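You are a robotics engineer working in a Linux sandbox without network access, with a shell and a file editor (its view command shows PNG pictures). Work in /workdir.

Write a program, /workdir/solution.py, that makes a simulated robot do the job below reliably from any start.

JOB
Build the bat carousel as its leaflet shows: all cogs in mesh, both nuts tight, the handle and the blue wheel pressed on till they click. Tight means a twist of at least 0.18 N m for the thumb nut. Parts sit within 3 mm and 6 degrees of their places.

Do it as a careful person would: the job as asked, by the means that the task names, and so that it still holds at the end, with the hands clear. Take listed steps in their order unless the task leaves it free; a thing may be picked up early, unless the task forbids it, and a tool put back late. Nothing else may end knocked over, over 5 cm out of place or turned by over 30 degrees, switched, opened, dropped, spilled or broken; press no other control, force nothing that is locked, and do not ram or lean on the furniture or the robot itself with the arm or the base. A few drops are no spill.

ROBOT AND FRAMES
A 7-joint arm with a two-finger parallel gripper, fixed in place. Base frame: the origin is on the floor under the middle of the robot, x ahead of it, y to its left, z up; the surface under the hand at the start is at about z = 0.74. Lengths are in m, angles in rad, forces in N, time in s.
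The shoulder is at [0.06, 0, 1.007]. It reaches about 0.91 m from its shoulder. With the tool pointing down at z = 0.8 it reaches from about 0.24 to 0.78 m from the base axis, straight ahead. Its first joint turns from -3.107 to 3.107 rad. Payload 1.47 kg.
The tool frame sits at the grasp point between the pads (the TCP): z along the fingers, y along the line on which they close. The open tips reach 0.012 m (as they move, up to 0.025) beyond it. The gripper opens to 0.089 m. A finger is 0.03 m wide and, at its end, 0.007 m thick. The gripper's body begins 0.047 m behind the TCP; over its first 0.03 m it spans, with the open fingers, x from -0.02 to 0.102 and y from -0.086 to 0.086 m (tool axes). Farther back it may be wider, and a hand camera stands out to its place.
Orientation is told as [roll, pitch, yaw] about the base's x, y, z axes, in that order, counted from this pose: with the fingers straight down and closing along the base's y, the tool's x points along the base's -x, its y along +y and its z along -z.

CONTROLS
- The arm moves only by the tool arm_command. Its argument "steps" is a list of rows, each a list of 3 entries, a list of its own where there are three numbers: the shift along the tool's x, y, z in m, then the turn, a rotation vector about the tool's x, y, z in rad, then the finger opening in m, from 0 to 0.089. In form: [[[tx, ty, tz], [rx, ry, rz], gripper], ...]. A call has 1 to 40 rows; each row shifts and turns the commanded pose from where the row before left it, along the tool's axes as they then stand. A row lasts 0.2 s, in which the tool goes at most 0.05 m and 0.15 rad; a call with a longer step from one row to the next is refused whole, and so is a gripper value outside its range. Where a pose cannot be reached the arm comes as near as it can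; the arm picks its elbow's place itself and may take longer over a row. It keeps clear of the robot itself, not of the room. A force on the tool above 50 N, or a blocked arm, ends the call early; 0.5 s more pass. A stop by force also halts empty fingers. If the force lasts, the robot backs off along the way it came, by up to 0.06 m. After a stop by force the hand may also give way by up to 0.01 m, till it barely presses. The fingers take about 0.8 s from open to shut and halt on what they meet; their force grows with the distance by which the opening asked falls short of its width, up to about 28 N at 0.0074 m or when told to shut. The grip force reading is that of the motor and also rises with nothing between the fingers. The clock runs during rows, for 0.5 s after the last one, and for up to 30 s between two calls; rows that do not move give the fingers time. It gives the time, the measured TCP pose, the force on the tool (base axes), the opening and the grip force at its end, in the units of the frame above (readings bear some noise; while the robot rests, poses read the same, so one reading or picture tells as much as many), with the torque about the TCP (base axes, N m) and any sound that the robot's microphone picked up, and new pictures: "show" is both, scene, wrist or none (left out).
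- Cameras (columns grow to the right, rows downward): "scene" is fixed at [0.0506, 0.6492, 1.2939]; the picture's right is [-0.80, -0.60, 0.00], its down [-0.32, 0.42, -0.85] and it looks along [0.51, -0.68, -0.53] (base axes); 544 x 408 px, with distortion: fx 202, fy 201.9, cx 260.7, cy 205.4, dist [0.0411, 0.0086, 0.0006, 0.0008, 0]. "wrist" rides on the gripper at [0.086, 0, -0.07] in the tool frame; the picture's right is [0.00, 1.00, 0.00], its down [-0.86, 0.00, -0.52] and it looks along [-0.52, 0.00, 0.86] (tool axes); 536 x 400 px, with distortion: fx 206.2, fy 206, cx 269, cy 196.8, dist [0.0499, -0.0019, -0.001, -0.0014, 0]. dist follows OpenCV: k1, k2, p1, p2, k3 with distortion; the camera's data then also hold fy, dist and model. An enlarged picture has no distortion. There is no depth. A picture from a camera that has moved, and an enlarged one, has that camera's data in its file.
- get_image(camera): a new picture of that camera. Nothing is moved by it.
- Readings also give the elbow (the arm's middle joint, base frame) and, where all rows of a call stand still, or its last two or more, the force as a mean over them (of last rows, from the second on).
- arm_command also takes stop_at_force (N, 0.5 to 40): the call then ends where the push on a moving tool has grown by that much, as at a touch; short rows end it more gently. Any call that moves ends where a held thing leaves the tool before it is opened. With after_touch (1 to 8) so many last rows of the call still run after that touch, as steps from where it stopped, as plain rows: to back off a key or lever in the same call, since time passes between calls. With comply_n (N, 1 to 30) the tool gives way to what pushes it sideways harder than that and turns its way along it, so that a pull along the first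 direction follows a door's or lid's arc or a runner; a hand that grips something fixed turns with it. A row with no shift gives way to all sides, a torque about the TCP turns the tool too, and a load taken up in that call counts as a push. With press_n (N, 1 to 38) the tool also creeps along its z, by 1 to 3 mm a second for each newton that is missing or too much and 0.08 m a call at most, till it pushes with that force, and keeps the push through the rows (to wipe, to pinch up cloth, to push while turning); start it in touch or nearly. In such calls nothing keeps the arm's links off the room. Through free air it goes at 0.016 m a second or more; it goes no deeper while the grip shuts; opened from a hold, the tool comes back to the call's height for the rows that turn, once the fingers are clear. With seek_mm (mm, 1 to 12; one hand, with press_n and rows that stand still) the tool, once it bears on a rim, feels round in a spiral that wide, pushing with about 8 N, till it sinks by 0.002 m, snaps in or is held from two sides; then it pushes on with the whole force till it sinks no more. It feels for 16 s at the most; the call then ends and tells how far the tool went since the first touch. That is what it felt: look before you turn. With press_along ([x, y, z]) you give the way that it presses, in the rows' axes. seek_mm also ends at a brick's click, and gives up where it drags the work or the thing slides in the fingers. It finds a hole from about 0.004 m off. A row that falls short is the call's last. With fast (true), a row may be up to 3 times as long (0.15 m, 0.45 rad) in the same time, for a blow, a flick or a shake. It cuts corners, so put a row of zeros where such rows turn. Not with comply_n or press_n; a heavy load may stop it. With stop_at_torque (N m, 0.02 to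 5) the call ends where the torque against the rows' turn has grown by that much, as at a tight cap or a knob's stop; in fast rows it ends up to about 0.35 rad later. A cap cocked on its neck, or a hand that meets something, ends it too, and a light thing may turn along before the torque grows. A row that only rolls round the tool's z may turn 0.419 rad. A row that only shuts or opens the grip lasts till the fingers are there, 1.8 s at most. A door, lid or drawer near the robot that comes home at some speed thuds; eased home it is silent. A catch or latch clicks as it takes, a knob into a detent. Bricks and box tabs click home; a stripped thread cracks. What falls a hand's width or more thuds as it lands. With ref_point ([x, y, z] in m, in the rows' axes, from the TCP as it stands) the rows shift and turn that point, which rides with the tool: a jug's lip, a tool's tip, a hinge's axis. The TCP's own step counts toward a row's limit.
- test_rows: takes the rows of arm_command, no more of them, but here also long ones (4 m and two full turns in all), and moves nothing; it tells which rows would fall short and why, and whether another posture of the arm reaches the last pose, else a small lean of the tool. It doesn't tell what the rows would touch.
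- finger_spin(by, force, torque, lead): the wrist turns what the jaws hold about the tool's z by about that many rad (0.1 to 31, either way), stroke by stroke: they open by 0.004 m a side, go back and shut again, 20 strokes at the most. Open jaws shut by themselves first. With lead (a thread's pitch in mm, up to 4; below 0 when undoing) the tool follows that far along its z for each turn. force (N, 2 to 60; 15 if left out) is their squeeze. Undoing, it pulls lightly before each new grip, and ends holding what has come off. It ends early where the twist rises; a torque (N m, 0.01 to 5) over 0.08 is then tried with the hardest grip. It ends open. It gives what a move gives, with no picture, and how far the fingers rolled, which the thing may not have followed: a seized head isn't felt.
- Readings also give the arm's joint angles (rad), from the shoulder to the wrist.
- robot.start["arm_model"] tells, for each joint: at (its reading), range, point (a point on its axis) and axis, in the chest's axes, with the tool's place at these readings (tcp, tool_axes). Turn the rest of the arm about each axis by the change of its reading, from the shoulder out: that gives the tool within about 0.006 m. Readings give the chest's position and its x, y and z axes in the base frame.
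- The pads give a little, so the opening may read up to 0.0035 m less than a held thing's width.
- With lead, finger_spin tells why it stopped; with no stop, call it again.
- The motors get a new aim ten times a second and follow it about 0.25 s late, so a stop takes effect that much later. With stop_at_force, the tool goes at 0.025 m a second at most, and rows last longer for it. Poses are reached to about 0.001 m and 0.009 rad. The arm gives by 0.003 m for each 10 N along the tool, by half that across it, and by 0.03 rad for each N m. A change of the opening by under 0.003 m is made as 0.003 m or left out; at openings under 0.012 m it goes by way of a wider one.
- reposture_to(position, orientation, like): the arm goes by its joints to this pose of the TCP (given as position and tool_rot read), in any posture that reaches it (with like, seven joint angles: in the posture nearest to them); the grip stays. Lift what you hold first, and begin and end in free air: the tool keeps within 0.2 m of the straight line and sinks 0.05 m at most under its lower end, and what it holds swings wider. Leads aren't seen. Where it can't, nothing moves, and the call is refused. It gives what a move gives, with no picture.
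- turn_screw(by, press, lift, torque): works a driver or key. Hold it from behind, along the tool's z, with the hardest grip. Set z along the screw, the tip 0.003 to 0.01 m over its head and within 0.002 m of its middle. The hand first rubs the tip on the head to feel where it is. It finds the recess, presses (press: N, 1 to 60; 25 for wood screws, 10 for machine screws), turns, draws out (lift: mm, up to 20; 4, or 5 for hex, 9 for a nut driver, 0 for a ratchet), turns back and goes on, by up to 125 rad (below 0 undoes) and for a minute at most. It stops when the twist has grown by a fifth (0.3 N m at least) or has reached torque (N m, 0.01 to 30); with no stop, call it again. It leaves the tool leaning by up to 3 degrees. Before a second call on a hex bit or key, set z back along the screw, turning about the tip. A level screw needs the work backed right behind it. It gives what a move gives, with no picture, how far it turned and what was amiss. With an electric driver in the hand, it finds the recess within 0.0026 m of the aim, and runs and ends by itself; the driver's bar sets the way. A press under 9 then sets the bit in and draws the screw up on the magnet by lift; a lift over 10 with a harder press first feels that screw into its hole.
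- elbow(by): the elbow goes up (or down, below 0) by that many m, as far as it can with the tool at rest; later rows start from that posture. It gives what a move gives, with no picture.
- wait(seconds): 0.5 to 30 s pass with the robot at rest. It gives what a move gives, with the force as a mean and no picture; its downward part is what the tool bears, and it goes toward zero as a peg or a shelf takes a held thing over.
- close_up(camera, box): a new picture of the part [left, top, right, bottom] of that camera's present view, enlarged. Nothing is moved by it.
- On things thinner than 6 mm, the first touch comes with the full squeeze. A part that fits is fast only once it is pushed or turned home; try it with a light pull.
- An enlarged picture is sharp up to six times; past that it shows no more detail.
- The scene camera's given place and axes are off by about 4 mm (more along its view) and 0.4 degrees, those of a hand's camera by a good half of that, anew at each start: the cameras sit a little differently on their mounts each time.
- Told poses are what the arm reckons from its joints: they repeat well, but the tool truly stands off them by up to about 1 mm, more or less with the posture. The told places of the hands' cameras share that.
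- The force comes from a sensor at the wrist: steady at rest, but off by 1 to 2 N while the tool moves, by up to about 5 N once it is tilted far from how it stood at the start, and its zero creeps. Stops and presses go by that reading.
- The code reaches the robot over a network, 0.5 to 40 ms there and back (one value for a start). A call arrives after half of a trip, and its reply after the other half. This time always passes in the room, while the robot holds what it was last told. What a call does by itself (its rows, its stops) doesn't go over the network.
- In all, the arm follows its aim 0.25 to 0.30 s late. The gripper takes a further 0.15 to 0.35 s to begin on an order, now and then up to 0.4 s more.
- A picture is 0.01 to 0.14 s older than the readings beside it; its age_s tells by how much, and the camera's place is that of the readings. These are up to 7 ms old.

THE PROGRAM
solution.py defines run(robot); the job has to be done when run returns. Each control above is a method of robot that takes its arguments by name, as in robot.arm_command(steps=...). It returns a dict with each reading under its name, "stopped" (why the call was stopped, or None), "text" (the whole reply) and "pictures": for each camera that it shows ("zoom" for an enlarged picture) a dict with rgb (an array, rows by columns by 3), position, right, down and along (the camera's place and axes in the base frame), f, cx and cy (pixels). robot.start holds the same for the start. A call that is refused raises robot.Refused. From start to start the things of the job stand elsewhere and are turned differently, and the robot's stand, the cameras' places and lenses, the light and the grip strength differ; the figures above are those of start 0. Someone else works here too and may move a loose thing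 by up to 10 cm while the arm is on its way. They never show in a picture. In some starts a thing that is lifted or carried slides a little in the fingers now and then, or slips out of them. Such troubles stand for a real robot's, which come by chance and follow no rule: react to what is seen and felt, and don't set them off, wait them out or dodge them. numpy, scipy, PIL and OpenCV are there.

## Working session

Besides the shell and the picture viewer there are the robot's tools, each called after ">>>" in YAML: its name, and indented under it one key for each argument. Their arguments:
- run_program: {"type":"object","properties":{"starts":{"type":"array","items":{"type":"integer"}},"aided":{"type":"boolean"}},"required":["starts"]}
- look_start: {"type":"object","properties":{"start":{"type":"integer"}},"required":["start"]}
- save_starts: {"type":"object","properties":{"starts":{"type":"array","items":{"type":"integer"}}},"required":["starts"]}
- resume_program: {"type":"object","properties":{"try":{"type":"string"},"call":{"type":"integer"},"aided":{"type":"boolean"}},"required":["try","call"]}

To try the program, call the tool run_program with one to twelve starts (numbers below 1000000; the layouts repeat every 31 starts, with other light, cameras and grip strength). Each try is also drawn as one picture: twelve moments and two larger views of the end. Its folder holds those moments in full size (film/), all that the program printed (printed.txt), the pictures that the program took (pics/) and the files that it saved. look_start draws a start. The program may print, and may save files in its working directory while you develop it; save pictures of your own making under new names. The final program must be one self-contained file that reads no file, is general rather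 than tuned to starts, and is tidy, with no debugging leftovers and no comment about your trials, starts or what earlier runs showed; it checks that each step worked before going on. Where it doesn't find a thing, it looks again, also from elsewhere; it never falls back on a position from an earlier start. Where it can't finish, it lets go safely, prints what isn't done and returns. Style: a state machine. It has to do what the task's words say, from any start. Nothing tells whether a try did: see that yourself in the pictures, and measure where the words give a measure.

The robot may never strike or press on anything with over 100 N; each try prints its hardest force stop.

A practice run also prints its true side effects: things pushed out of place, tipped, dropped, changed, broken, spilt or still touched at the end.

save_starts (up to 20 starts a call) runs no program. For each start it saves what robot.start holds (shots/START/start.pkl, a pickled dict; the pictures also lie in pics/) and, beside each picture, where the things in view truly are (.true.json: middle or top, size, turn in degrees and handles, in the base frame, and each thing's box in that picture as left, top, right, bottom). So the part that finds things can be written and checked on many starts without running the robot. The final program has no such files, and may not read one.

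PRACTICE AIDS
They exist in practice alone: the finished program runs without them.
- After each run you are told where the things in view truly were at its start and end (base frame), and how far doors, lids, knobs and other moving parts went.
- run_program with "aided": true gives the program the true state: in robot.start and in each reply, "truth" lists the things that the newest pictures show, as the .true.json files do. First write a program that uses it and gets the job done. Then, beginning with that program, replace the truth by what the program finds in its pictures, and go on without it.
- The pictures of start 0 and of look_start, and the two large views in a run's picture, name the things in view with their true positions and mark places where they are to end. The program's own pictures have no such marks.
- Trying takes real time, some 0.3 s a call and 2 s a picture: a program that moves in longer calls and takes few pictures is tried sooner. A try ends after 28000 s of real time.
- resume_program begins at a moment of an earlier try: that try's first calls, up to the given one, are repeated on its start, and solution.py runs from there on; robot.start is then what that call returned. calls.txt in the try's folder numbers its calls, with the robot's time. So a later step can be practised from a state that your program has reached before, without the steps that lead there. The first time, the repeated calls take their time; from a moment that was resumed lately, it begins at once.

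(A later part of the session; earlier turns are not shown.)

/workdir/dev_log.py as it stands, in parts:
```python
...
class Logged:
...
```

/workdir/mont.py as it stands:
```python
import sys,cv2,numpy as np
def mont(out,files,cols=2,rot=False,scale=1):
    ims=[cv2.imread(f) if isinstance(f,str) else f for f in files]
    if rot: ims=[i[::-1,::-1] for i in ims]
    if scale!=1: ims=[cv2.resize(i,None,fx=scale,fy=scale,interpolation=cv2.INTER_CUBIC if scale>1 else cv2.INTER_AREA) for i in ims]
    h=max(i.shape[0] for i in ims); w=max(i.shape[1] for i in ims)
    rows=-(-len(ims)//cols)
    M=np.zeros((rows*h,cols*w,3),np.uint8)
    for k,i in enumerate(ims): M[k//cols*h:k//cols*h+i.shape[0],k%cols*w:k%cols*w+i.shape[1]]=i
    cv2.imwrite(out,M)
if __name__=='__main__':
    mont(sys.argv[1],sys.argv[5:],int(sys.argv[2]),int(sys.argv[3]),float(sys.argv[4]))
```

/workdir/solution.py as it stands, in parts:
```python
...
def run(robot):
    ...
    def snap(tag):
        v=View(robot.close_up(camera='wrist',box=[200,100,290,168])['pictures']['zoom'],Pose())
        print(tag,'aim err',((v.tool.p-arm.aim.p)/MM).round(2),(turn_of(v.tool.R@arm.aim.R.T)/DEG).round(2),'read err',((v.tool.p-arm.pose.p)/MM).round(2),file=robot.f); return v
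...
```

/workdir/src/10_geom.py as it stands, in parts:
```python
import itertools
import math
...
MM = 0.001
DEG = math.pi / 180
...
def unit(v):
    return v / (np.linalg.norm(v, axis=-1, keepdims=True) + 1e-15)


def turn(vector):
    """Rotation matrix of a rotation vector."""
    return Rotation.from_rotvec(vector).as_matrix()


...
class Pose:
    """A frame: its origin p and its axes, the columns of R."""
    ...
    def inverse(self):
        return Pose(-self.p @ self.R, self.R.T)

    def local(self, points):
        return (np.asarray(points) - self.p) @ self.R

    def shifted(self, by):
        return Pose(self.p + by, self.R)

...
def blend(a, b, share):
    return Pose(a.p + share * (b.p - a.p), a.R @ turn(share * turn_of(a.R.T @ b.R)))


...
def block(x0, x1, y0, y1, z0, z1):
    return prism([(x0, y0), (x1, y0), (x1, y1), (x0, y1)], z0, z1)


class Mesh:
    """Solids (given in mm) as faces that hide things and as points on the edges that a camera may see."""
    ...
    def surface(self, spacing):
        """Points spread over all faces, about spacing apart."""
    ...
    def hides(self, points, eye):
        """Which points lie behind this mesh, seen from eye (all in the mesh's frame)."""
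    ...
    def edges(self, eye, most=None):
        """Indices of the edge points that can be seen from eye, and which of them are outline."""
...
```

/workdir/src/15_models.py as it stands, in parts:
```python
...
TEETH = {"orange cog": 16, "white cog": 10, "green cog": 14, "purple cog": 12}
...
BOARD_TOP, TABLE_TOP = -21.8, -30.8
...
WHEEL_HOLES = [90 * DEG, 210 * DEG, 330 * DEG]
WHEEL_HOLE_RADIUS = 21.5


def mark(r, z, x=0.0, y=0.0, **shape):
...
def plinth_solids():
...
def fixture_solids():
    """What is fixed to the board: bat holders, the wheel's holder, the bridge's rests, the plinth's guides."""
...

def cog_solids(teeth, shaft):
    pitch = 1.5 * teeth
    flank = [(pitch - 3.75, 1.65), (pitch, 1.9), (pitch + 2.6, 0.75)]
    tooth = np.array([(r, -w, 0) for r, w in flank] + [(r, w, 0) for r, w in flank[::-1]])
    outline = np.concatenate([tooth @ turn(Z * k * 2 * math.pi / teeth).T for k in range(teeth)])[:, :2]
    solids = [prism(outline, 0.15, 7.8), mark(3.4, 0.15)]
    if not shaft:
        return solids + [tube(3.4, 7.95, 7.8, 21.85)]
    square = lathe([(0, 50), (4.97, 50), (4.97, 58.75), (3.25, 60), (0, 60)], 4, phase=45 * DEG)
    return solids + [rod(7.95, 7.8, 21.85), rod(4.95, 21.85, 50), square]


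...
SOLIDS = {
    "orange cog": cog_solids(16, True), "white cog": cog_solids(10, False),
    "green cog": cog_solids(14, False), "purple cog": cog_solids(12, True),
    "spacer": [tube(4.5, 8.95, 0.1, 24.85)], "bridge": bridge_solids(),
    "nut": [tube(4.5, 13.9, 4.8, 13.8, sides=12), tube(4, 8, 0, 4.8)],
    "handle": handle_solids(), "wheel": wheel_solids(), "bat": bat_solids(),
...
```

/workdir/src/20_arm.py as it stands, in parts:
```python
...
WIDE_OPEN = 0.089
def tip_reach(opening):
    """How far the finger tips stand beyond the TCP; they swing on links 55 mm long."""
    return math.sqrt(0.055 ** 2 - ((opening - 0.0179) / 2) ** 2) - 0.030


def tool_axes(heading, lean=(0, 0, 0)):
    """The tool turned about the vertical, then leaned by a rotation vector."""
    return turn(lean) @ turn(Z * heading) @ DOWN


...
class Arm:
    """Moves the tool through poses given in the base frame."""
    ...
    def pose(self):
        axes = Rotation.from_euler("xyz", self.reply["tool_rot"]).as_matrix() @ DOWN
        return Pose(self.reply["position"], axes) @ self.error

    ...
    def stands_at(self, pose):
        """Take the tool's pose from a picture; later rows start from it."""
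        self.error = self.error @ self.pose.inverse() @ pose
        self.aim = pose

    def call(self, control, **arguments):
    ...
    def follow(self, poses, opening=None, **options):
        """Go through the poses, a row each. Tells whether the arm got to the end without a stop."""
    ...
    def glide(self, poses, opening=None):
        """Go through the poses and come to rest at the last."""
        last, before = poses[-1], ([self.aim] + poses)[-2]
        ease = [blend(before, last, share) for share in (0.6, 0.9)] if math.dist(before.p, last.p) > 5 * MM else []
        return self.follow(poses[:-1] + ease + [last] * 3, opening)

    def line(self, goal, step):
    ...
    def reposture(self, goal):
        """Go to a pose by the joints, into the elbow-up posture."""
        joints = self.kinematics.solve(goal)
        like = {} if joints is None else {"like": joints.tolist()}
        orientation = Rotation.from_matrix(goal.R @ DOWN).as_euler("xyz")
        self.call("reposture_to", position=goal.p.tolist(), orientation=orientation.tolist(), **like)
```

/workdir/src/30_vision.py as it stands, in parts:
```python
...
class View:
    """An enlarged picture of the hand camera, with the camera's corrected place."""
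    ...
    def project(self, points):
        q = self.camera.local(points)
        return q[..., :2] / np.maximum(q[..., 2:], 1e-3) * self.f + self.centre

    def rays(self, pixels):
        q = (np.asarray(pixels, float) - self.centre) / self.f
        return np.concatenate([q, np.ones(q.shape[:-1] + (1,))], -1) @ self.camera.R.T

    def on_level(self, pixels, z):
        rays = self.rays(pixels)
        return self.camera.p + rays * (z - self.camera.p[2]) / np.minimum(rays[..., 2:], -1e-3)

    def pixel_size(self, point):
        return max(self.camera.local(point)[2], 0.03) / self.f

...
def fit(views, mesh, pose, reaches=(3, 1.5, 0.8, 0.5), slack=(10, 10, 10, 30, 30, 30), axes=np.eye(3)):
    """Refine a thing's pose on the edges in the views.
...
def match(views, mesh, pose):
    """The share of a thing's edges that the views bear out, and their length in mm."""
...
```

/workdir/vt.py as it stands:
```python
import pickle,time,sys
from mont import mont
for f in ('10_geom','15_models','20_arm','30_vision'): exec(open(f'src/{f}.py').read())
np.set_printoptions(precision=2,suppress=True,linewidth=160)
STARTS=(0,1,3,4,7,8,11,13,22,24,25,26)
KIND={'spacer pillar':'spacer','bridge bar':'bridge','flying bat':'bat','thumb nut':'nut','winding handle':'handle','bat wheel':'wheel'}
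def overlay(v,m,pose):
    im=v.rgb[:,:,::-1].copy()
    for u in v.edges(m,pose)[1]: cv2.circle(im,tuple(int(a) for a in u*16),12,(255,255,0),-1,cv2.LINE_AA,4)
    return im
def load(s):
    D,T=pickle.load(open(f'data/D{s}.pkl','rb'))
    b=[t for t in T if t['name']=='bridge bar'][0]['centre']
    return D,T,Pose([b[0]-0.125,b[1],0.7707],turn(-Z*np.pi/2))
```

```bash
cd /workdir && grep -v "^   #" runs/012_start0/log.txt | grep -v -E "^(time_s|force|wrist_t|finger_gap|grip_force|chest|mean)" | cut -c1-330
```

```text
first aim err [-0.54  0.33 -1.25] [-0.02 -0.37 -0.23] read err [-0.14 -0.57 -0.25]
[0.3 0.  0. ] aim err [-0.31 -0.08  0.01] [ 0.    0.01 -0.01] read err [-0.01  0.12  0.01]
[0.3 0.  0. ] aim err [-0.13 -0.88  0.03] [ 0.01  0.02 -0.  ] read err [-0.13  0.12  0.03]
[0.3 0.  0. ] aim err [-0.43 -0.88  0.03] [ 0.01  0.02 -0.  ] read err [-0.13  0.12  0.03]
[-0.3 -0.  -0. ] aim err [-0.13 -0.88  0.03] [ 0.01  0.02 -0.  ] read err [-0.13  0.12  0.03]
[-0.3 -0.  -0. ] aim err [ 0.17 -0.88  0.03] [ 0.01  0.02 -0.  ] read err [-0.13  0.12  0.03]
[-0.3 -0.  -0. ] aim err [ 0.47 -0.88  0.03] [ 0.01  0.02 -0.  ] read err [-0.13  0.12  0.03]
[0.  0.3 0. ] aim err [-0.12 -0.38  0.22] [ 0.    0.01 -0.01] read err [-0.32  0.12  0.02]
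[0.  0.3 0. ] aim err [-0.12 -0.68  0.12] [ 0.    0.02 -0.01] read err [-0.32  0.12  0.02]
[0.  0.3 0. ] aim err [-0.12 -0.98  0.12] [ 0.    0.02 -0.01] read err [-0.32  0.12  0.02]
[-0.  -0.3 -0. ] aim err [-0.12 -0.68  0.12] [ 0.    0.02 -0.01] read err [-0.32  0.12  0.02]
[-0.  -0.3 -0. ] aim err [-0.12 -0.38  0.12] [ 0.    0.02 -0.01] read err [-0.32  0.12  0.02]
[-0.  -0.3 -0. ] aim err [-0.12 -0.08  0.12] [ 0.    0.02 -0.01] read err [-0.32  0.12  0.02]
[-0. -0. -5.] aim err [ 0.06 -0.74  0.15] [ 0.02  0.04 -0.02] read err [-0.14 -0.04  0.15]
[-0. -0. -5.] aim err [ 0.07 -0.38  0.64] [ 0.01  0.03 -0.01] read err [-0.33  0.32 -0.06]
[-0. -0. -5.] aim err [ 0.58 -0.47  0.02] [0.03 0.01 0.  ] read err [-0.12  0.23 -0.08]
[-0. -0. -5.] aim err [-0.2 -0.5  0.3] [ 0. -0.  0.] read err [-0.2 -0.1  0. ]
[0. 0. 0.] aim err [-0.19 -0.5   0.39] [ 0.01 -0.    0.01] read err [-0.19 -0.1  -0.01]
[0. 0. 0.] aim err [-0.19 -0.5   0.39] [ 0. -0.  0.] read err [-0.19 -0.1  -0.01]
[0. 0. 5.] aim err [-0.23 -0.61 -0.27] [0.   0.02 0.01] read err [-0.23 -0.21  0.13]
[0. 0. 5.] aim err [ 0.18 -0.48  0.32] [ 0.    0.01 -0.01] read err [-0.12  0.12  0.02]
far aim err [-0.13 -0.76  0.71] [ 0.27 -0.06  0.2 ] read err [-0.09  0.11  0.07]
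position: [0.4501, 0.3997, 0.9209]
tool_rot: [-0.005, -0.002, -3.138]
joint angles: [0.541, 0.346, 0.293, 1.747, -0.106, 1.063, 0.866]
elbow: [0.1781, 0.0881, 1.266]
joints allow a turn about the tool's z of: [2.269, -4.363]
position: [0.4502, 0.3996, 0.9209]
tool_rot: [-0.005, -0.002, -3.138]
joint angles: [0.541, 0.346, 0.293, 1.747, -0.106, 1.063, 0.864]
elbow: [0.1781, 0.0881, 1.266]
out of reach, approached as far as the arm can: row 1
elbow aim err [-0.19  0.11 -0.03] [-0.    0.03  0.02] read err [-0.19  0.11 -0.03]
position: [0.6086, 0.442, 0.9206]
tool_rot: [-0.004, -0.003, -3.138]
joint angles: [0.641, 1.171, 0.197, 0.354, -0.176, 1.623, 0.707]
elbow: [0.286, 0.1821, 1.074]
out of reach, approached as far as the arm can: row 5 (row 5: the arm is stretched; short by 0.01 m and 0.0 rad)
joints allow a turn about the tool's z of: [2.443, -3.84]
```

```bash
cd /workdir && cat > x_step.py <<'EOF'
def run(robot):
    robot=Logged(robot); arm=Arm(robot); M=Mesh(plinth_solids()); site=Pose([0.543,-0.03,0.7707],turn(-Z*np.pi/2)); ref=[]
    def snap(tag):
        v=View(robot.close_up(camera='wrist',box=[170,100,370,250])['pictures']['zoom'],Pose())
        if not ref: ref.append(fit([v],M,site,(6,4,3,2,1,0.5,0.4),(10,10,0.01,0.01,0.01,3)))
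        p=fit([v],M,ref[0],(2,1,0.5,0.4),(10,10,0.001,0.001,0.001,0.001))
        print(tag,'told-aim',((v.tool.p-arm.aim.p)/MM).round(2),'read-aim',((arm.pose.p-arm.aim.p)/MM).round(2),'plinth',((p.p-ref[0].p)/MM).round(2)[:2],file=robot.f); return v
    T=Pose([0.54,-0.03,0.87],tool_axes(np.pi))
    arm.reposture(T); arm.glide([T]); arm.stands_at(snap('first').tool)
    for d in [X*.3]*5+[-X*.3]*5+[Y*.3]*5+[-Y*.3]*5+[X*2,-X*2,Y*2,-Y*2]*2:
        arm.glide([arm.aim.shifted(d*MM)]); snap(str(d))
EOF
cat src/10_geom.py src/15_models.py src/20_arm.py src/30_vision.py dev_log.py x_step.py > solution.py
```

```text
(no output)
```

>>> run_program:
  starts: [0]
  aided: true

```text
start 0: the program ran to its end; ended at 39 s after 59 calls; force stops 0; side effects: none; picture: runs/013_start0/film.png
truly, at the start (base frame, m): orange cog middle [0.683, 0.315, 0.776], turned 32.0 degrees; white cog middle [0.381, 0.181, 0.751], turned -121.0 degrees; green cog middle [0.497, 0.354, 0.751], turned -109.0 degrees; purple cog middle [0.74, -0.011, 0.779], turned 132.0 degrees; spacer pillar middle [0.738, 0.233, 0.761], turned -136.0 degrees; spacer pillar middle [0.714, 0.046, 0.761], turned 85.0 degrees; bridge bar middle [0.668, -0.03, 0.763], turned -90.0 degrees; flying bat middle [0.693, -0.19, 0.772], turned -90.0 degrees; flying bat middle [0.693, -0.322, 0.772], turned -90.0 degrees; thumb nut middle [0.483, -0.342, 0.756], turned -102.0 degrees; thumb nut middle [0.46, -0.215, 0.751], turned 88.0 degrees; winding handle middle [0.751, -0.173, 0.757], turned 3.0 degrees; bat wheel middle [0.564, -0.258, 0.768], turned -70.0 degrees; carousel plinth middle [0.543, -0.03, 0.782], turned -90.0 degrees; bat carousel board middle [0.618, -0.03,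 0.75], turned -90.0 degrees
truly, at the end (base frame, m): orange cog middle [0.683, 0.315, 0.776], turned 32.0 degrees; white cog middle [0.381, 0.181, 0.751], turned -121.0 degrees; green cog middle [0.497, 0.354, 0.751], turned -109.0 degrees; purple cog middle [0.74, -0.011, 0.779], turned 132.0 degrees; spacer pillar middle [0.738, 0.233, 0.761], turned -136.0 degrees; spacer pillar middle [0.714, 0.046, 0.761], turned 85.0 degrees; bridge bar middle [0.668, -0.03, 0.763], turned -90.0 degrees; thumb nut middle [0.483, -0.342, 0.756], turned -102.0 degrees; thumb nut middle [0.46, -0.215, 0.751], turned 88.0 degrees; winding handle middle [0.751, -0.173, 0.757], turned 3.0 degrees; bat wheel middle [0.564, -0.258, 0.768], turned -70.0 degrees; carousel plinth middle [0.543, -0.03, 0.782], turned -90.0 degrees; bat carousel board middle [0.618, -0.03, 0.75], turned -90.0 degrees; bat carousel leaflet middle [0.898, -0.032, 0.873], turned -90.0 degrees
```

```bash
cd /workdir && grep -v "^   #" runs/013_start0/log.txt | cut -c1-330
```

```text
first told-aim [-0.33  0.03  0.27] read-aim [0.3 0.5 0.6] plinth [-0. -0.]
[0.3 0.  0. ] told-aim [-0.29 -0.08 -0.01] read-aim [-0.3 -0.1  0. ] plinth [0.04 0.03]
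[0.3 0.  0. ] told-aim [ 0.59 -1.09  0.31] read-aim [ 0.1 -0.9  0. ] plinth [ 0.55 -0.15]
[0.3 0.  0. ] told-aim [ 0.3  -1.09  0.3 ] read-aim [-0.2 -0.9  0. ] plinth [ 0.58 -0.2 ]
[0.3 0.  0. ] told-aim [-0.   -1.09  0.3 ] read-aim [-0.5 -0.9  0. ] plinth [ 0.58 -0.22]
[0.3 0.  0. ] told-aim [ 0.29 -0.3   0.21] read-aim [-0.1 -0.5  0.1] plinth [ 0.45 -0.03]
[-0.3 -0.  -0. ] told-aim [ 0.6  -0.29  0.2 ] read-aim [ 0.2 -0.5  0.1] plinth [ 0.49 -0.04]
[-0.3 -0.  -0. ] told-aim [ 0.01 -0.82  0.29] read-aim [-0.3 -0.8  0.1] plinth [0.29 0.12]
[-0.3 -0.  -0. ] told-aim [ 0.31 -0.83  0.29] read-aim [ 0.  -0.8  0.1] plinth [0.28 0.09]
[-0.3 -0.  -0. ] told-aim [ 0.61 -0.83  0.29] read-aim [ 0.3 -0.8  0.1] plinth [0.29 0.08]
[-0.3 -0.  -0. ] told-aim [ 0.39 -0.01  0.21] read-aim [ 0.1 -0.1  0.1] plinth [0.31 0.  ]
[0.  0.3 0. ] told-aim [ 0.38 -0.31  0.22] read-aim [ 0.1 -0.4  0.1] plinth [0.31 0.15]
[0.  0.3 0. ] told-aim [ 0.39 -0.61  0.21] read-aim [ 0.2 -0.7  0.1] plinth [0.31 0.18]
[0.  0.3 0. ] told-aim [ 0.39 -0.91  0.21] read-aim [ 0.2 -1.   0.1] plinth [0.3  0.14]
[0.  0.3 0. ] told-aim [-0.19 -0.63  0.19] read-aim [-0.5 -0.6  0.1] plinth [ 0.4 -0.1]
[0.  0.3 0. ] told-aim [-0.19 -0.91  0.19] read-aim [-0.4 -0.9  0.1] plinth [0.38 0.04]
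[-0.  -0.3 -0. ] told-aim [-0.19 -0.61  0.19] read-aim [-0.4 -0.6  0.1] plinth [ 0.38 -0.  ]
[-0.  -0.3 -0. ] told-aim [-0.19 -0.31  0.19] read-aim [-0.5 -0.3  0.1] plinth [0.38 0.11]
[-0.  -0.3 -0. ] told-aim [ 0.51 -0.79  0.09] read-aim [ 0.2 -0.7  0.1] plinth [ 0.47 -0.04]
[-0.  -0.3 -0. ] told-aim [ 0.42 -0.39  0.08] read-aim [ 0.2 -0.4  0.1] plinth [0.38 0.09]
[-0.  -0.3 -0. ] told-aim [ 0.42 -0.1   0.08] read-aim [ 0.2 -0.1  0.1] plinth [0.39 0.06]
[2. 0. 0.] told-aim [-0.49 -0.34  0.29] read-aim [-0.5 -0.2  0.1] plinth [0.14 0.16]
[-2. -0. -0.] told-aim [ 0.41 -0.03  0.09] read-aim [ 0.  -0.1  0.1] plinth [0.39 0.15]
[0. 2. 0.] told-aim [ 0.41 -0.48  0.09] read-aim [ 0.3 -0.5  0.1] plinth [0.37 0.22]
[-0. -2. -0.] told-aim [ 0.31 -0.51 -0.01] read-aim [-0.1 -0.4  0. ] plinth [ 0.59 -0.15]
[2. 0. 0.] told-aim [ 0.19 -0.63  0.11] read-aim [ 0.1 -0.6  0. ] plinth [0.36 0.03]
[-2. -0. -0.] told-aim [ 0.29 -0.31  0.31] read-aim [ 0.1 -0.5  0. ] plinth [ 0.37 -0.04]
[0. 2. 0.] told-aim [ 0.51 -1.01  0.29] read-aim [ 0.4 -1.   0.1] plinth [ 0.31 -0.07]
[-0. -2. -0.] told-aim [ 0.21 -0.3   0.19] read-aim [ 0.  -0.4  0.3] plinth [0.3  0.06]
```

```bash
cd /workdir
python3 - <<'EOF'
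s=open('src/20_arm.py').read()
s=s.replace('''        """Take the tool's pose from a picture; later rows start from it."""
        self.error = self.error @ self.pose.inverse() @ pose
        self.aim = pose
''','''        """Correct the readings by the tool's pose in a picture."""
        change = self.pose.inverse() @ pose
        self.error, self.aim = self.error @ change, self.aim @ change
''')
s=s.replace('''        """Go through the poses and come to rest at the last."""
        last, before = poses[-1], ([self.aim] + poses)[-2]
        ease = [blend(before, last, share) for share in (0.6, 0.9)] if math.dist(before.p, last.p) > 5 * MM else []
        return self.follow(poses[:-1] + ease + [last] * 3, opening)
''','''        """Go through the poses in free air, come to rest, and learn how far the arm stands off its aim."""
        first, before, last = self.aim, ([self.aim] + poses)[-2], poses[-1]
        ease = [blend(before, last, share) for share in (0.6, 0.9)] if math.dist(before.p, last.p) > 5 * MM else []
        if not self.follow(poses[:-1] + ease + [last] * 3, opening):
            return False
        self.aim = blend(last, self.pose, 1.0 if math.dist(first.p, last.p) > 0.07 else 0.5)
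        return True
''')
open('src/20_arm.py','w').write(s)

m=open('src/15_models.py').read()
m=m.replace('''def cog_solids''','''def leaflet_solids():
    return [block(-212, 212, 0, 303, -3, 0), block(-204, 204, 8, 270, -0.03, 0.03)]


def cog_solids''')
m+='''MESHES = {kind: Mesh(solids) for kind, solids in SOLIDS.items()}
SKETCHES = {kind: Mesh(solids, 2.0) for kind, solids in SOLIDS.items()}
CLOUDS = {kind: mesh.surface(3 * MM) for kind, mesh in MESHES.items()}
PLINTH, FIXTURES, LEAFLET = Mesh(plinth_solids()), Mesh(fixture_solids()), Mesh(leaflet_solids(), 3.0)

# The turn about its axis after which a part looks the same.
PERIODS = {**{kind: 360 / teeth for kind, teeth in TEETH.items()},
           "spacer": 15, "bridge": 180, "nut": 30, "handle": 360, "wheel": 120, "bat": 180}


class Thing:
    """A part of the kit and where it was last seen."""

    def __init__(self, kind, pose):
        self.kind, self.pose, self.mesh = kind, pose, MESHES[kind]
        self.fitted = False

    @property
    def middle(self):
        return self.pose(self.mesh.middle)

    @property
    def cloud(self):
        return self.pose(CLOUDS[self.kind])
'''
m=m.replace("WHEEL_HOLE_RADIUS = 21.5\n","WHEEL_HOLE_RADIUS = 21.5\nLEAFLET_LEAN = 61.5 * DEG\n")
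open('src/15_models.py','w').write(m)
EOF
cat > src/25_world.py <<'EOF'


# ---------------------------------------------------------------- keeping clear of things

def boxes(rows):
    """Low and high corners, in m, of boxes given as (x0, x1, y0, y1, z0, z1) in mm."""
    return np.array(rows, float).reshape(-1, 3, 2).transpose(0, 2, 1) * MM


def clearance(points, corners):
    """The least distance from the points to the boxes."""
    if len(points) == 0:
        return 1.0
    outside = np.maximum(np.maximum(corners[:, :1] - points, points - corners[:, 1:]), 0)
    return math.sqrt(np.einsum("ijk,ijk->ij", outside, outside).min())


class Hand:
    """The fingers, the gripper, its camera and the wrist as boxes in the tool frame."""

    def __init__(self, opening):
        g, t = opening / 2 / MM, tip_reach(opening) / MM
        finger = [(-16, 16, g, g + 6.5, t - 38, t), (-8, 8, g + 3, g + 13.5, t - 45, t - 8),
                  (-14, 14, g + 2, g + 17, t - 60, t - 39), (-8, 8, g + 2, g + 30, t - 70, t - 48),
                  (-8, 8, g + 2, g + 48, t - 85, t - 55)]
        fingers = finger + [(x0, x1, -y1, -y0, z0, z1) for x0, x1, y0, y1, z0, z1 in finger]
        body = [(-22, 32, -52, 52, -130, -44), (-62, -22, -18, 18, -130, -78), (32, 74, -20, 20, -115, -80),
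                (72, 110, -22, 22, -105, -60), (-50, 50, -50, 50, -300, -100)]
        self.boxes = boxes(fingers + body)
        self.screen = Mesh([block(*box) for box in fingers + body[:1]], 50.0)
        self.points = np.concatenate([Mesh([block(*box) for box in group], spacing).points
                                      for group, spacing in ((fingers, 12.0), (body, 40.0))]
                                     + [list(itertools.product(*box.T)) for box in self.boxes])

    @staticmethod
    @functools.cache
    def of_size(millimetres):
        return Hand(millimetres * MM)

    @staticmethod
    def at(opening):
        return Hand.of_size(round(min(opening, WIDE_OPEN) / MM))


class World:
    """The board, what stands on it and round it."""

    SLABS = boxes([(-2000, 2000, -2000, 2000, -200, TABLE_TOP), (-330, 330, -75, 225, -200, BOARD_TOP),
                   (-124.2, 124.2, -49.5, 49.5, -200, 0)])
    SHEET = boxes([(-214, 214, -2, 305, -150, 2)])
    POSTS = np.concatenate([PLINTH.surface(3 * MM), FIXTURES.surface(3 * MM)])
    POSTS = POSTS[np.abs(POSTS[:, 2]) > 0.5 * MM]

    def __init__(self, site):
        self.site = site
        self.leaflet = site @ Pose((0, 0.245, TABLE_TOP * MM), turn(X * LEAFLET_LEAN))
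        self.clutter = np.zeros((0, 3))
        self.things = []

    def level(self, height):
        return self.site.p[2] + height * MM

    def floor(self, point):
        """The height of the table, the board or the plinth at a point."""
        p = self.site.local(point)[:2]
        under = np.all((p > self.SLABS[:, 0, :2]) & (p < self.SLABS[:, 1, :2]), 1)
        return self.site.p[2] + self.SLABS[under, 1, 2].max()

    def cloud(self, without=None):
        """Points on all that stands in the way."""
        clouds = [thing.cloud for thing in self.things if thing is not without]
        return np.concatenate(clouds + [self.site(self.POSTS), self.clutter])

    def screens(self, without=None):
        """What may hide a thing from the camera."""
        return [(thing.mesh, thing.pose) for thing in self.things if thing is not without] \
            + [(PLINTH, self.site), (FIXTURES, self.site)]

    def is_free(self, tool, hand, cloud, margin, load=None):
        """Whether the hand, and a box of load in it, keep the margin to everything."""
        corners, points = hand.boxes, hand.points
        if load is not None:
            corners = np.concatenate([corners, load[None]])
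            points = np.concatenate([points, list(itertools.product(*load.T))])
        points = tool(points)
        low = points[points[:, 2] < self.site.p[2] + margin]
        if clearance(self.site.local(low), self.SLABS) < min(margin, 2 * MM if load is None else 1):
            return False
        if clearance(self.leaflet.local(points), self.SHEET) < margin + 3 * MM:
            return False
        near = tool.local(cloud[cloud[:, 2] > points[:, 2].min() - margin])
        near = near[np.all((near > corners[:, 0].min(0) - margin) & (near < corners[:, 1].max(0) + margin), 1)]
        return clearance(near, corners) >= margin
EOF
sed -i 's/^import itertools$/import functools\nimport itertools/' src/10_geom.py
cat > src/40_eye.py <<'EOF'


# ---------------------------------------------------------------- finding things

# Each part's colours, as ranges of the log ratios red/green and green/blue and of log brightness,
# all less those of the board; the area in mm² that it shows from above; its middle's height in mm.
GREY = [(-0.36, -0.15, -0.55, -0.21, -0.5, 9)]
YELLOW = [(-0.4, 0.2, 0.27, 9, -1.2, 9), (-0.4, -0.16, -0.06, 9, 0, 9)]
BLACK = [(-0.5, 0.3, -0.6, 0.4, -9, -0.7)]
LOOKS = {
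    "orange cog": ([(0.24, 9, 0, 9, -2, 9)], 1900, 10), "white cog": (GREY, 750, 10),
    "green cog": ([(-9, -0.5, -0.02, 9, -2, 9)], 1400, 8), "purple cog": ([(-0.15, 9, -9, -0.6, -2, 9)], 1200, 12),
    "spacer": (GREY, 260, 20), "bridge": (BLACK + [(-0.4, -0.12, -0.6, -0.2, -9, 0.2)], 5500, 12),
    "nut": (YELLOW, 620, 10), "handle": (YELLOW, 700, 9),
    "wheel": ([(-9, -0.2, -9, -0.6, -2, 9)], 2700, 30), "bat": (BLACK, 330, 25),
}


def tints(rgb):
    r, g, b = np.moveaxis(np.log(cv2.GaussianBlur(rgb.astype(np.float32), (0, 0), 0.8) + 8), 2, 0)
    return np.dstack([r - g, g - b, g])


def tinted(picture, ranges):
    """The mask of a picture of tints that lies in any of the ranges."""
    masks = [cv2.inRange(picture, bounds[::2], bounds[1::2]) for bounds in np.array(ranges, float)]
    return np.maximum.reduce(masks)


def sample(view, picture, points):
    """Which points a view shows, and the picture's values there."""
    pixels = np.round(view.project(points)).astype(int)
    shown = np.all((pixels >= 0) & (pixels < view.size), -1)
    return shown, picture[pixels[shown, 1], pixels[shown, 0]]


def evidence(views, mesh, pose):
    share, length = match(views, mesh, pose)
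    return (share - 0.25) * length


def best_fit(views, mesh, starts, *settings):
    """Fit from several first guesses, and keep the pose that explains most edges."""
    return max((fit(views, mesh, start, *settings) for start in starts), key=lambda p: evidence(views, mesh, p))


@functools.cache
def attitudes(kind, most_tilt):
    """The ways that a part may lie, tilted by up to so many degrees."""
    spin, step = (1.5, 90) if kind == "bridge" else (20, 20) if PERIODS[kind] > 40 else (14, 15)
    spins = np.linspace(0, PERIODS[kind], round(PERIODS[kind] / spin) if kind != "nut" else 1, endpoint=False)
    found = []
    for tilt in np.linspace(0, 180, 2 * round(90 / step) + 1):
        count = max(1, round(360 * math.sin(tilt * DEG) / step))
        for way in np.arange(count) * 2 * math.pi / count if tilt <= most_tilt else ():
            lean = turn(np.array([math.cos(way), math.sin(way), 0]) * tilt * DEG)
            found += [lean @ turn(Z * a * DEG) for a in spins]
    return found


class Survey:
    """Pictures of a stretch of the table from above."""

    def __init__(self, views):
        self.views = views
        self.tints = [tints(view.rgb) for view in views]

    def plinth_guesses(self, level):
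        """Poses of the reddish patches of about the plinth's size, the likeliest first."""
        cell = 2.5 * MM
        x, y = np.meshgrid(np.arange(0.2, 0.95, cell), np.arange(-0.6, 0.7, cell), indexing="ij")
        grid = np.stack([x, y, np.full(x.shape, level)], -1)
        total, count = np.zeros(grid.shape), np.zeros(x.shape)
        for view, picture in zip(self.views, self.tints):
            shown, values = sample(view, picture, grid)
            total[shown] += values
            count[shown] += 1
        colour = total / np.maximum(count, 1)[..., None]
        redness = colour[..., 0] - 0.85 * colour[..., 1]
        wood = np.median(redness[(count > 0) & (colour[..., 0] > 0)])
        mask = ((count > 0) & (redness > wood + 0.09)).astype(np.uint8)
        mask = cv2.morphologyEx(cv2.morphologyEx(mask, cv2.MORPH_CLOSE, np.ones((5, 5))), cv2.MORPH_OPEN, np.ones((13, 13)))
        guesses = []
        for contour in cv2.findContours(mask, cv2.RETR_EXTERNAL, cv2.CHAIN_APPROX_SIMPLE)[0]:
            corners = cv2.boxPoints(cv2.minAreaRect(contour))[:, ::-1] * cell + grid[0, 0, :2]
            short, long = sorted(np.diff(corners[:3], axis=0), key=np.linalg.norm)
            misfit = abs(np.linalg.norm(long) - 0.25) + abs(np.linalg.norm(short) - 0.1)
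            heading = math.atan2(long[1], long[0]) + (math.pi if long[1] > 0 else 0)
            guesses.append((misfit, Pose(np.r_[corners.mean(0), level], turn(Z * heading))))
        return [pose for misfit, pose in sorted(guesses, key=lambda item: item[0]) if misfit < 0.08]

    def board_tint(self, site):
        x, y = np.meshgrid(np.arange(-320, 320, 10), np.arange(-70, 220, 10))
        points = site(np.stack([x, y, np.full(x.shape, BOARD_TOP)], -1) * MM)
        values = [sample(view, picture, points)[1] for view, picture in zip(self.views, self.tints)]
        return np.median(np.concatenate(values), 0)

    def leaflet(self, site):
        starts = [site @ Pose(np.array([x, y, TABLE_TOP]) * MM, turn(X * LEAFLET_LEAN))
                  for x in (-40, -15, 15, 40) for y in (245, 260, 275, 290)]
        views = [view for view in self.views if len(view.edges(LEAFLET, starts[5])[0]) > 20]
        return best_fit(views, LEAFLET, starts, (12, 8, 5, 3, 2), (40, 40, 0.1, 0.05, 0.05, 4))

    def clutter(self, world, board):
        """Points on large pale things, such as a cloth, beside the board."""
        points = []
        for view, picture in zip(self.views, self.tints):
            mask = cv2.morphologyEx(tinted(picture - board, GREY), cv2.MORPH_CLOSE, np.ones((15, 15)))
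            mask = cv2.morphologyEx(mask, cv2.MORPH_OPEN, np.ones((55, 55)))
            points.append(view.on_level(np.argwhere(mask[::8, ::8])[:, ::-1] * 8, world.level(TABLE_TOP + 25)))
        x, y, _ = world.site.local(np.concatenate(points)).T
        cells = np.unique(np.round(np.c_[x, y][(np.abs(x) > 0.335) & (np.abs(x) < 0.55) & (y < 0.2)] * 100), axis=0)
        return world.site(np.concatenate([np.c_[cells * 10, np.full(len(cells), TABLE_TOP + height)]
                                          for height in (15, 35, 55)]) * MM)

    def sightings(self, kind, world, board):
        """Where patches of a part's colour and size lie on their own, the likeliest first."""
        ranges, area, height = LOOKS[kind]
        level, spots = world.level(BOARD_TOP - 3 + height), []
        for view, picture in zip(self.views, self.tints):
            mask = cv2.morphologyEx(tinted(picture - board, ranges), cv2.MORPH_CLOSE, np.ones((5, 5)))
            mask = cv2.morphologyEx(mask, cv2.MORPH_OPEN, np.ones((3, 3)))
            _, _, stats, centres = cv2.connectedComponentsWithStats(mask)
            for (x, y, w, h, pixels), centre in zip(stats[1:], centres[1:]):
                point, ray = view.on_level(centre, level), unit(view.rays(centre))
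                seen = pixels * (view.pixel_size(point) / MM) ** 2 * (ray @ view.camera.axis)
                around = np.count_nonzero(mask[max(0, y - 20):y + h + 20, max(0, x - 20):x + w + 20])
                cut = min(x, y) == 0 or x + w == view.size[0] or y + h == view.size[1]
                score = min(seen / area, area / seen) * pixels / around * (0.6 if cut else 1)
                if score > 0.06 and not world.is_scenery(view.camera.p, point):
                    spots.append((score, point))
        found = []
        while spots:
            middle = max(spots, key=lambda spot: spot[0])[1]
            group = [spot for spot in spots if math.dist(spot[1], middle) < 0.022]
            spots = [spot for spot in spots if math.dist(spot[1], middle) >= 0.022]
            scores = np.array([score for score, _ in group])
            found.append((scores.max() + 0.1 * scores.sum(), scores @ [point for _, point in group] / scores.sum()))
        return sorted(found, key=lambda item: -item[0])
EOF
python3 - <<'EOF'
s=open('/workdir/src/25_world.py').read()
s=s.replace('''    def is_free(''','''    def is_scenery(self, eye, point):
        """Whether what is seen at a point is the leaflet or clutter, or lies far off the table's free part."""
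        x, y, _ = self.site.local(point)
        return abs(x) > 0.55 or not -0.33 < y < 0.42 \\
            or LEAFLET.hides(self.leaflet.local([point + unit(point - eye) * 0.03]), self.leaflet.local(eye))[0] \\
            or np.linalg.norm(self.clutter - point, axis=1).min(initial=1) < 0.014

    def is_free(''')
open('/workdir/src/25_world.py','w').write(s)
EOF
sed -i "s/for f in ('10_geom','15_models','20_arm','30_vision'): exec(open(f'src\/{f}.py').read())/import glob\nfor f in sorted(glob.glob('src\/*.py')): exec(compile(open(f).read(),f,'exec'))/" vt.py
cat > t_survey.py <<'EOF'
from vt import *
LENS=pickle.load(open('data/lens.pkl','rb'))
for s in STARTS:
    D,T,site0=load(s); t0=time.time()
    V=[View(d['pic'],Pose()) for d in D if d['tag']=='tile']; S=Survey(V)
    G=S.plinth_guesses(0.771); g=G[0]
    site=best_fit(V,PLINTH,[g.shifted(np.array([x,y,0])*MM) for x in (-5,5) for y in (-5,5)],(8,5,3,2),(20,20,1,.1,.1,5))
    for v in V: v.camera=v.told@Pose(*LENS[s][2:])
    W=World(Pose(*LENS[s][:2])); b=S.board_tint(W.site); W.leaflet=S.leaflet(W.site); W.clutter=S.clutter(W,b)
    L=W.site.inverse()@W.leaflet
    print(s,len(G),((g.p-site0.p)/MM).round(),((site.p-site0.p)/MM).round(),round(site.heading/DEG,1),'leaf',(L.p/MM).round(),round(math.atan2(L.R[1,0],L.R[0,0])/DEG,1),round(match(V,LEAFLET,W.leaflet)[0],2),len(W.clutter),f'{time.time()-t0:.1f}s',end=' ')
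    for k in LOOKS:
        C=S.sightings(k,W,b); true=[np.array(t['centre']) for t in T if KIND.get(t['name'],t['name'])==k]
        txt=''.join('T' if min(math.dist(p[:2],c[:2]) for c in true)<0.016 else 'o' if min(math.dist(p[:2],t['centre'][:2]) for t in T)<0.03 else '.' for sc,p in C)
        if not txt.startswith('T'*len(true)): print(k+':'+txt,np.array([c[0] for c in C[:4]]),end=' ')
    print()
EOF
python3 t_survey.py
```

```text
0 1 [-6. -1.  0.] [-0. -1. -3.] -90.0 leaf [  4. 261. -31.] 0.1 0.52 792 2.3s 
1 1 [-8. -0.  0.] [-1. -1. -4.] -89.7 leaf [ -2. 252. -31.] -0.1 0.49 813 2.1s nut:ToT...o..o [1.09 1.07 1.02 0.37] bat:..TT.T.......o........o...o.oo.o. [1.03 0.99 0.92 0.9 ] 
3 1 [-8. -4.  0.] [-2. -3. -4.] -90.0 leaf [ 13. 256. -31.] 1.7 0.51 879 1.7s 
4 1 [-11.  -0.   0.] [-5. -1. -3.] -89.9 leaf [  7. 257. -31.] 0.0 0.36 810 2.2s bridge:oTo......oo.. [0.59 0.58 0.49 0.37] handle:oTo.o.o... [1.13 1.04 0.9  0.53] bat:.TT.T.......o.ooo..ooo...o.. [0.97 0.9  0.88 0.85] 
7 1 [-6.  4.  0.] [-0.  4. -2.] -89.6 leaf [  1. 254. -31.] 1.9 0.48 786 2.3s handle:oTo.o.o.o. [1.03 1.   0.98 0.63] 
8 1 [-1.  1.  0.] [ 2.  0. -4.] -90.0 leaf [ 34. 262. -31.] -1.0 0.35 786 2.5s bridge:.T......ooooo. [0.61 0.6  0.37 0.28] handle:ooT...o... [1.28 1.1  1.05 0.79] 
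11 1 [-4.  1.  0.] [-2.  1.  3.] -90.3 leaf [ -2. 251. -31.] -0.0 0.43 777 2.3s spacer:Too.oT......o.............o [1.01 0.97 0.83 0.52] bat:..TT.T......o..oo.o.......o..o.o. [1.02 0.91 0.91 0.91] 
13 1 [-2.  4.  0.] [3. 3. 1.] -89.8 leaf [ 29. 262. -31.] 1.3 0.58 765 2.2s nut:ToT..oo.. [1.41 1.18 1.1  0.5 ] handle:oTo..oo.. [1.25 1.05 0.98 0.45] 
22 1 [-6.  4.  0.] [ 1.  3. -4.] -89.9 leaf [ -6. 247. -31.] 0.6 0.48 852 2.0s nut:ToT.o..oo [1.22 1.16 1.13 0.71] bat:TT..T....oo.............oo...o.. [1.04 1.03 0.97 0.74] 
24 1 [-3.  1.  0.] [ 3.  1. -1.] -89.9 leaf [-13. 255. -31.] 0.3 0.42 738 2.0s spacer:T.oT....o..........ooo. [1.05 0.63 0.46 0.41] nut:ToT..o.oo. [1.13 1.08 0.76 0.74] 
25 1 [-2. -0.  0.] [ 2. -0.  1.] -90.0 leaf [ 11. 251. -31.] 1.0 0.55 828 2.6s nut:ToT..o.o. [1.16 1.1  1.09 0.64] 
26 1 [-6.  1.  0.] [ 0.  1. -4.] -89.8 leaf [  6. 254. -31.] -1.4 0.48 768 2.4s bat:.TTT........o..........o..oo... [1.01 0.96 0.92 0.92] 
```

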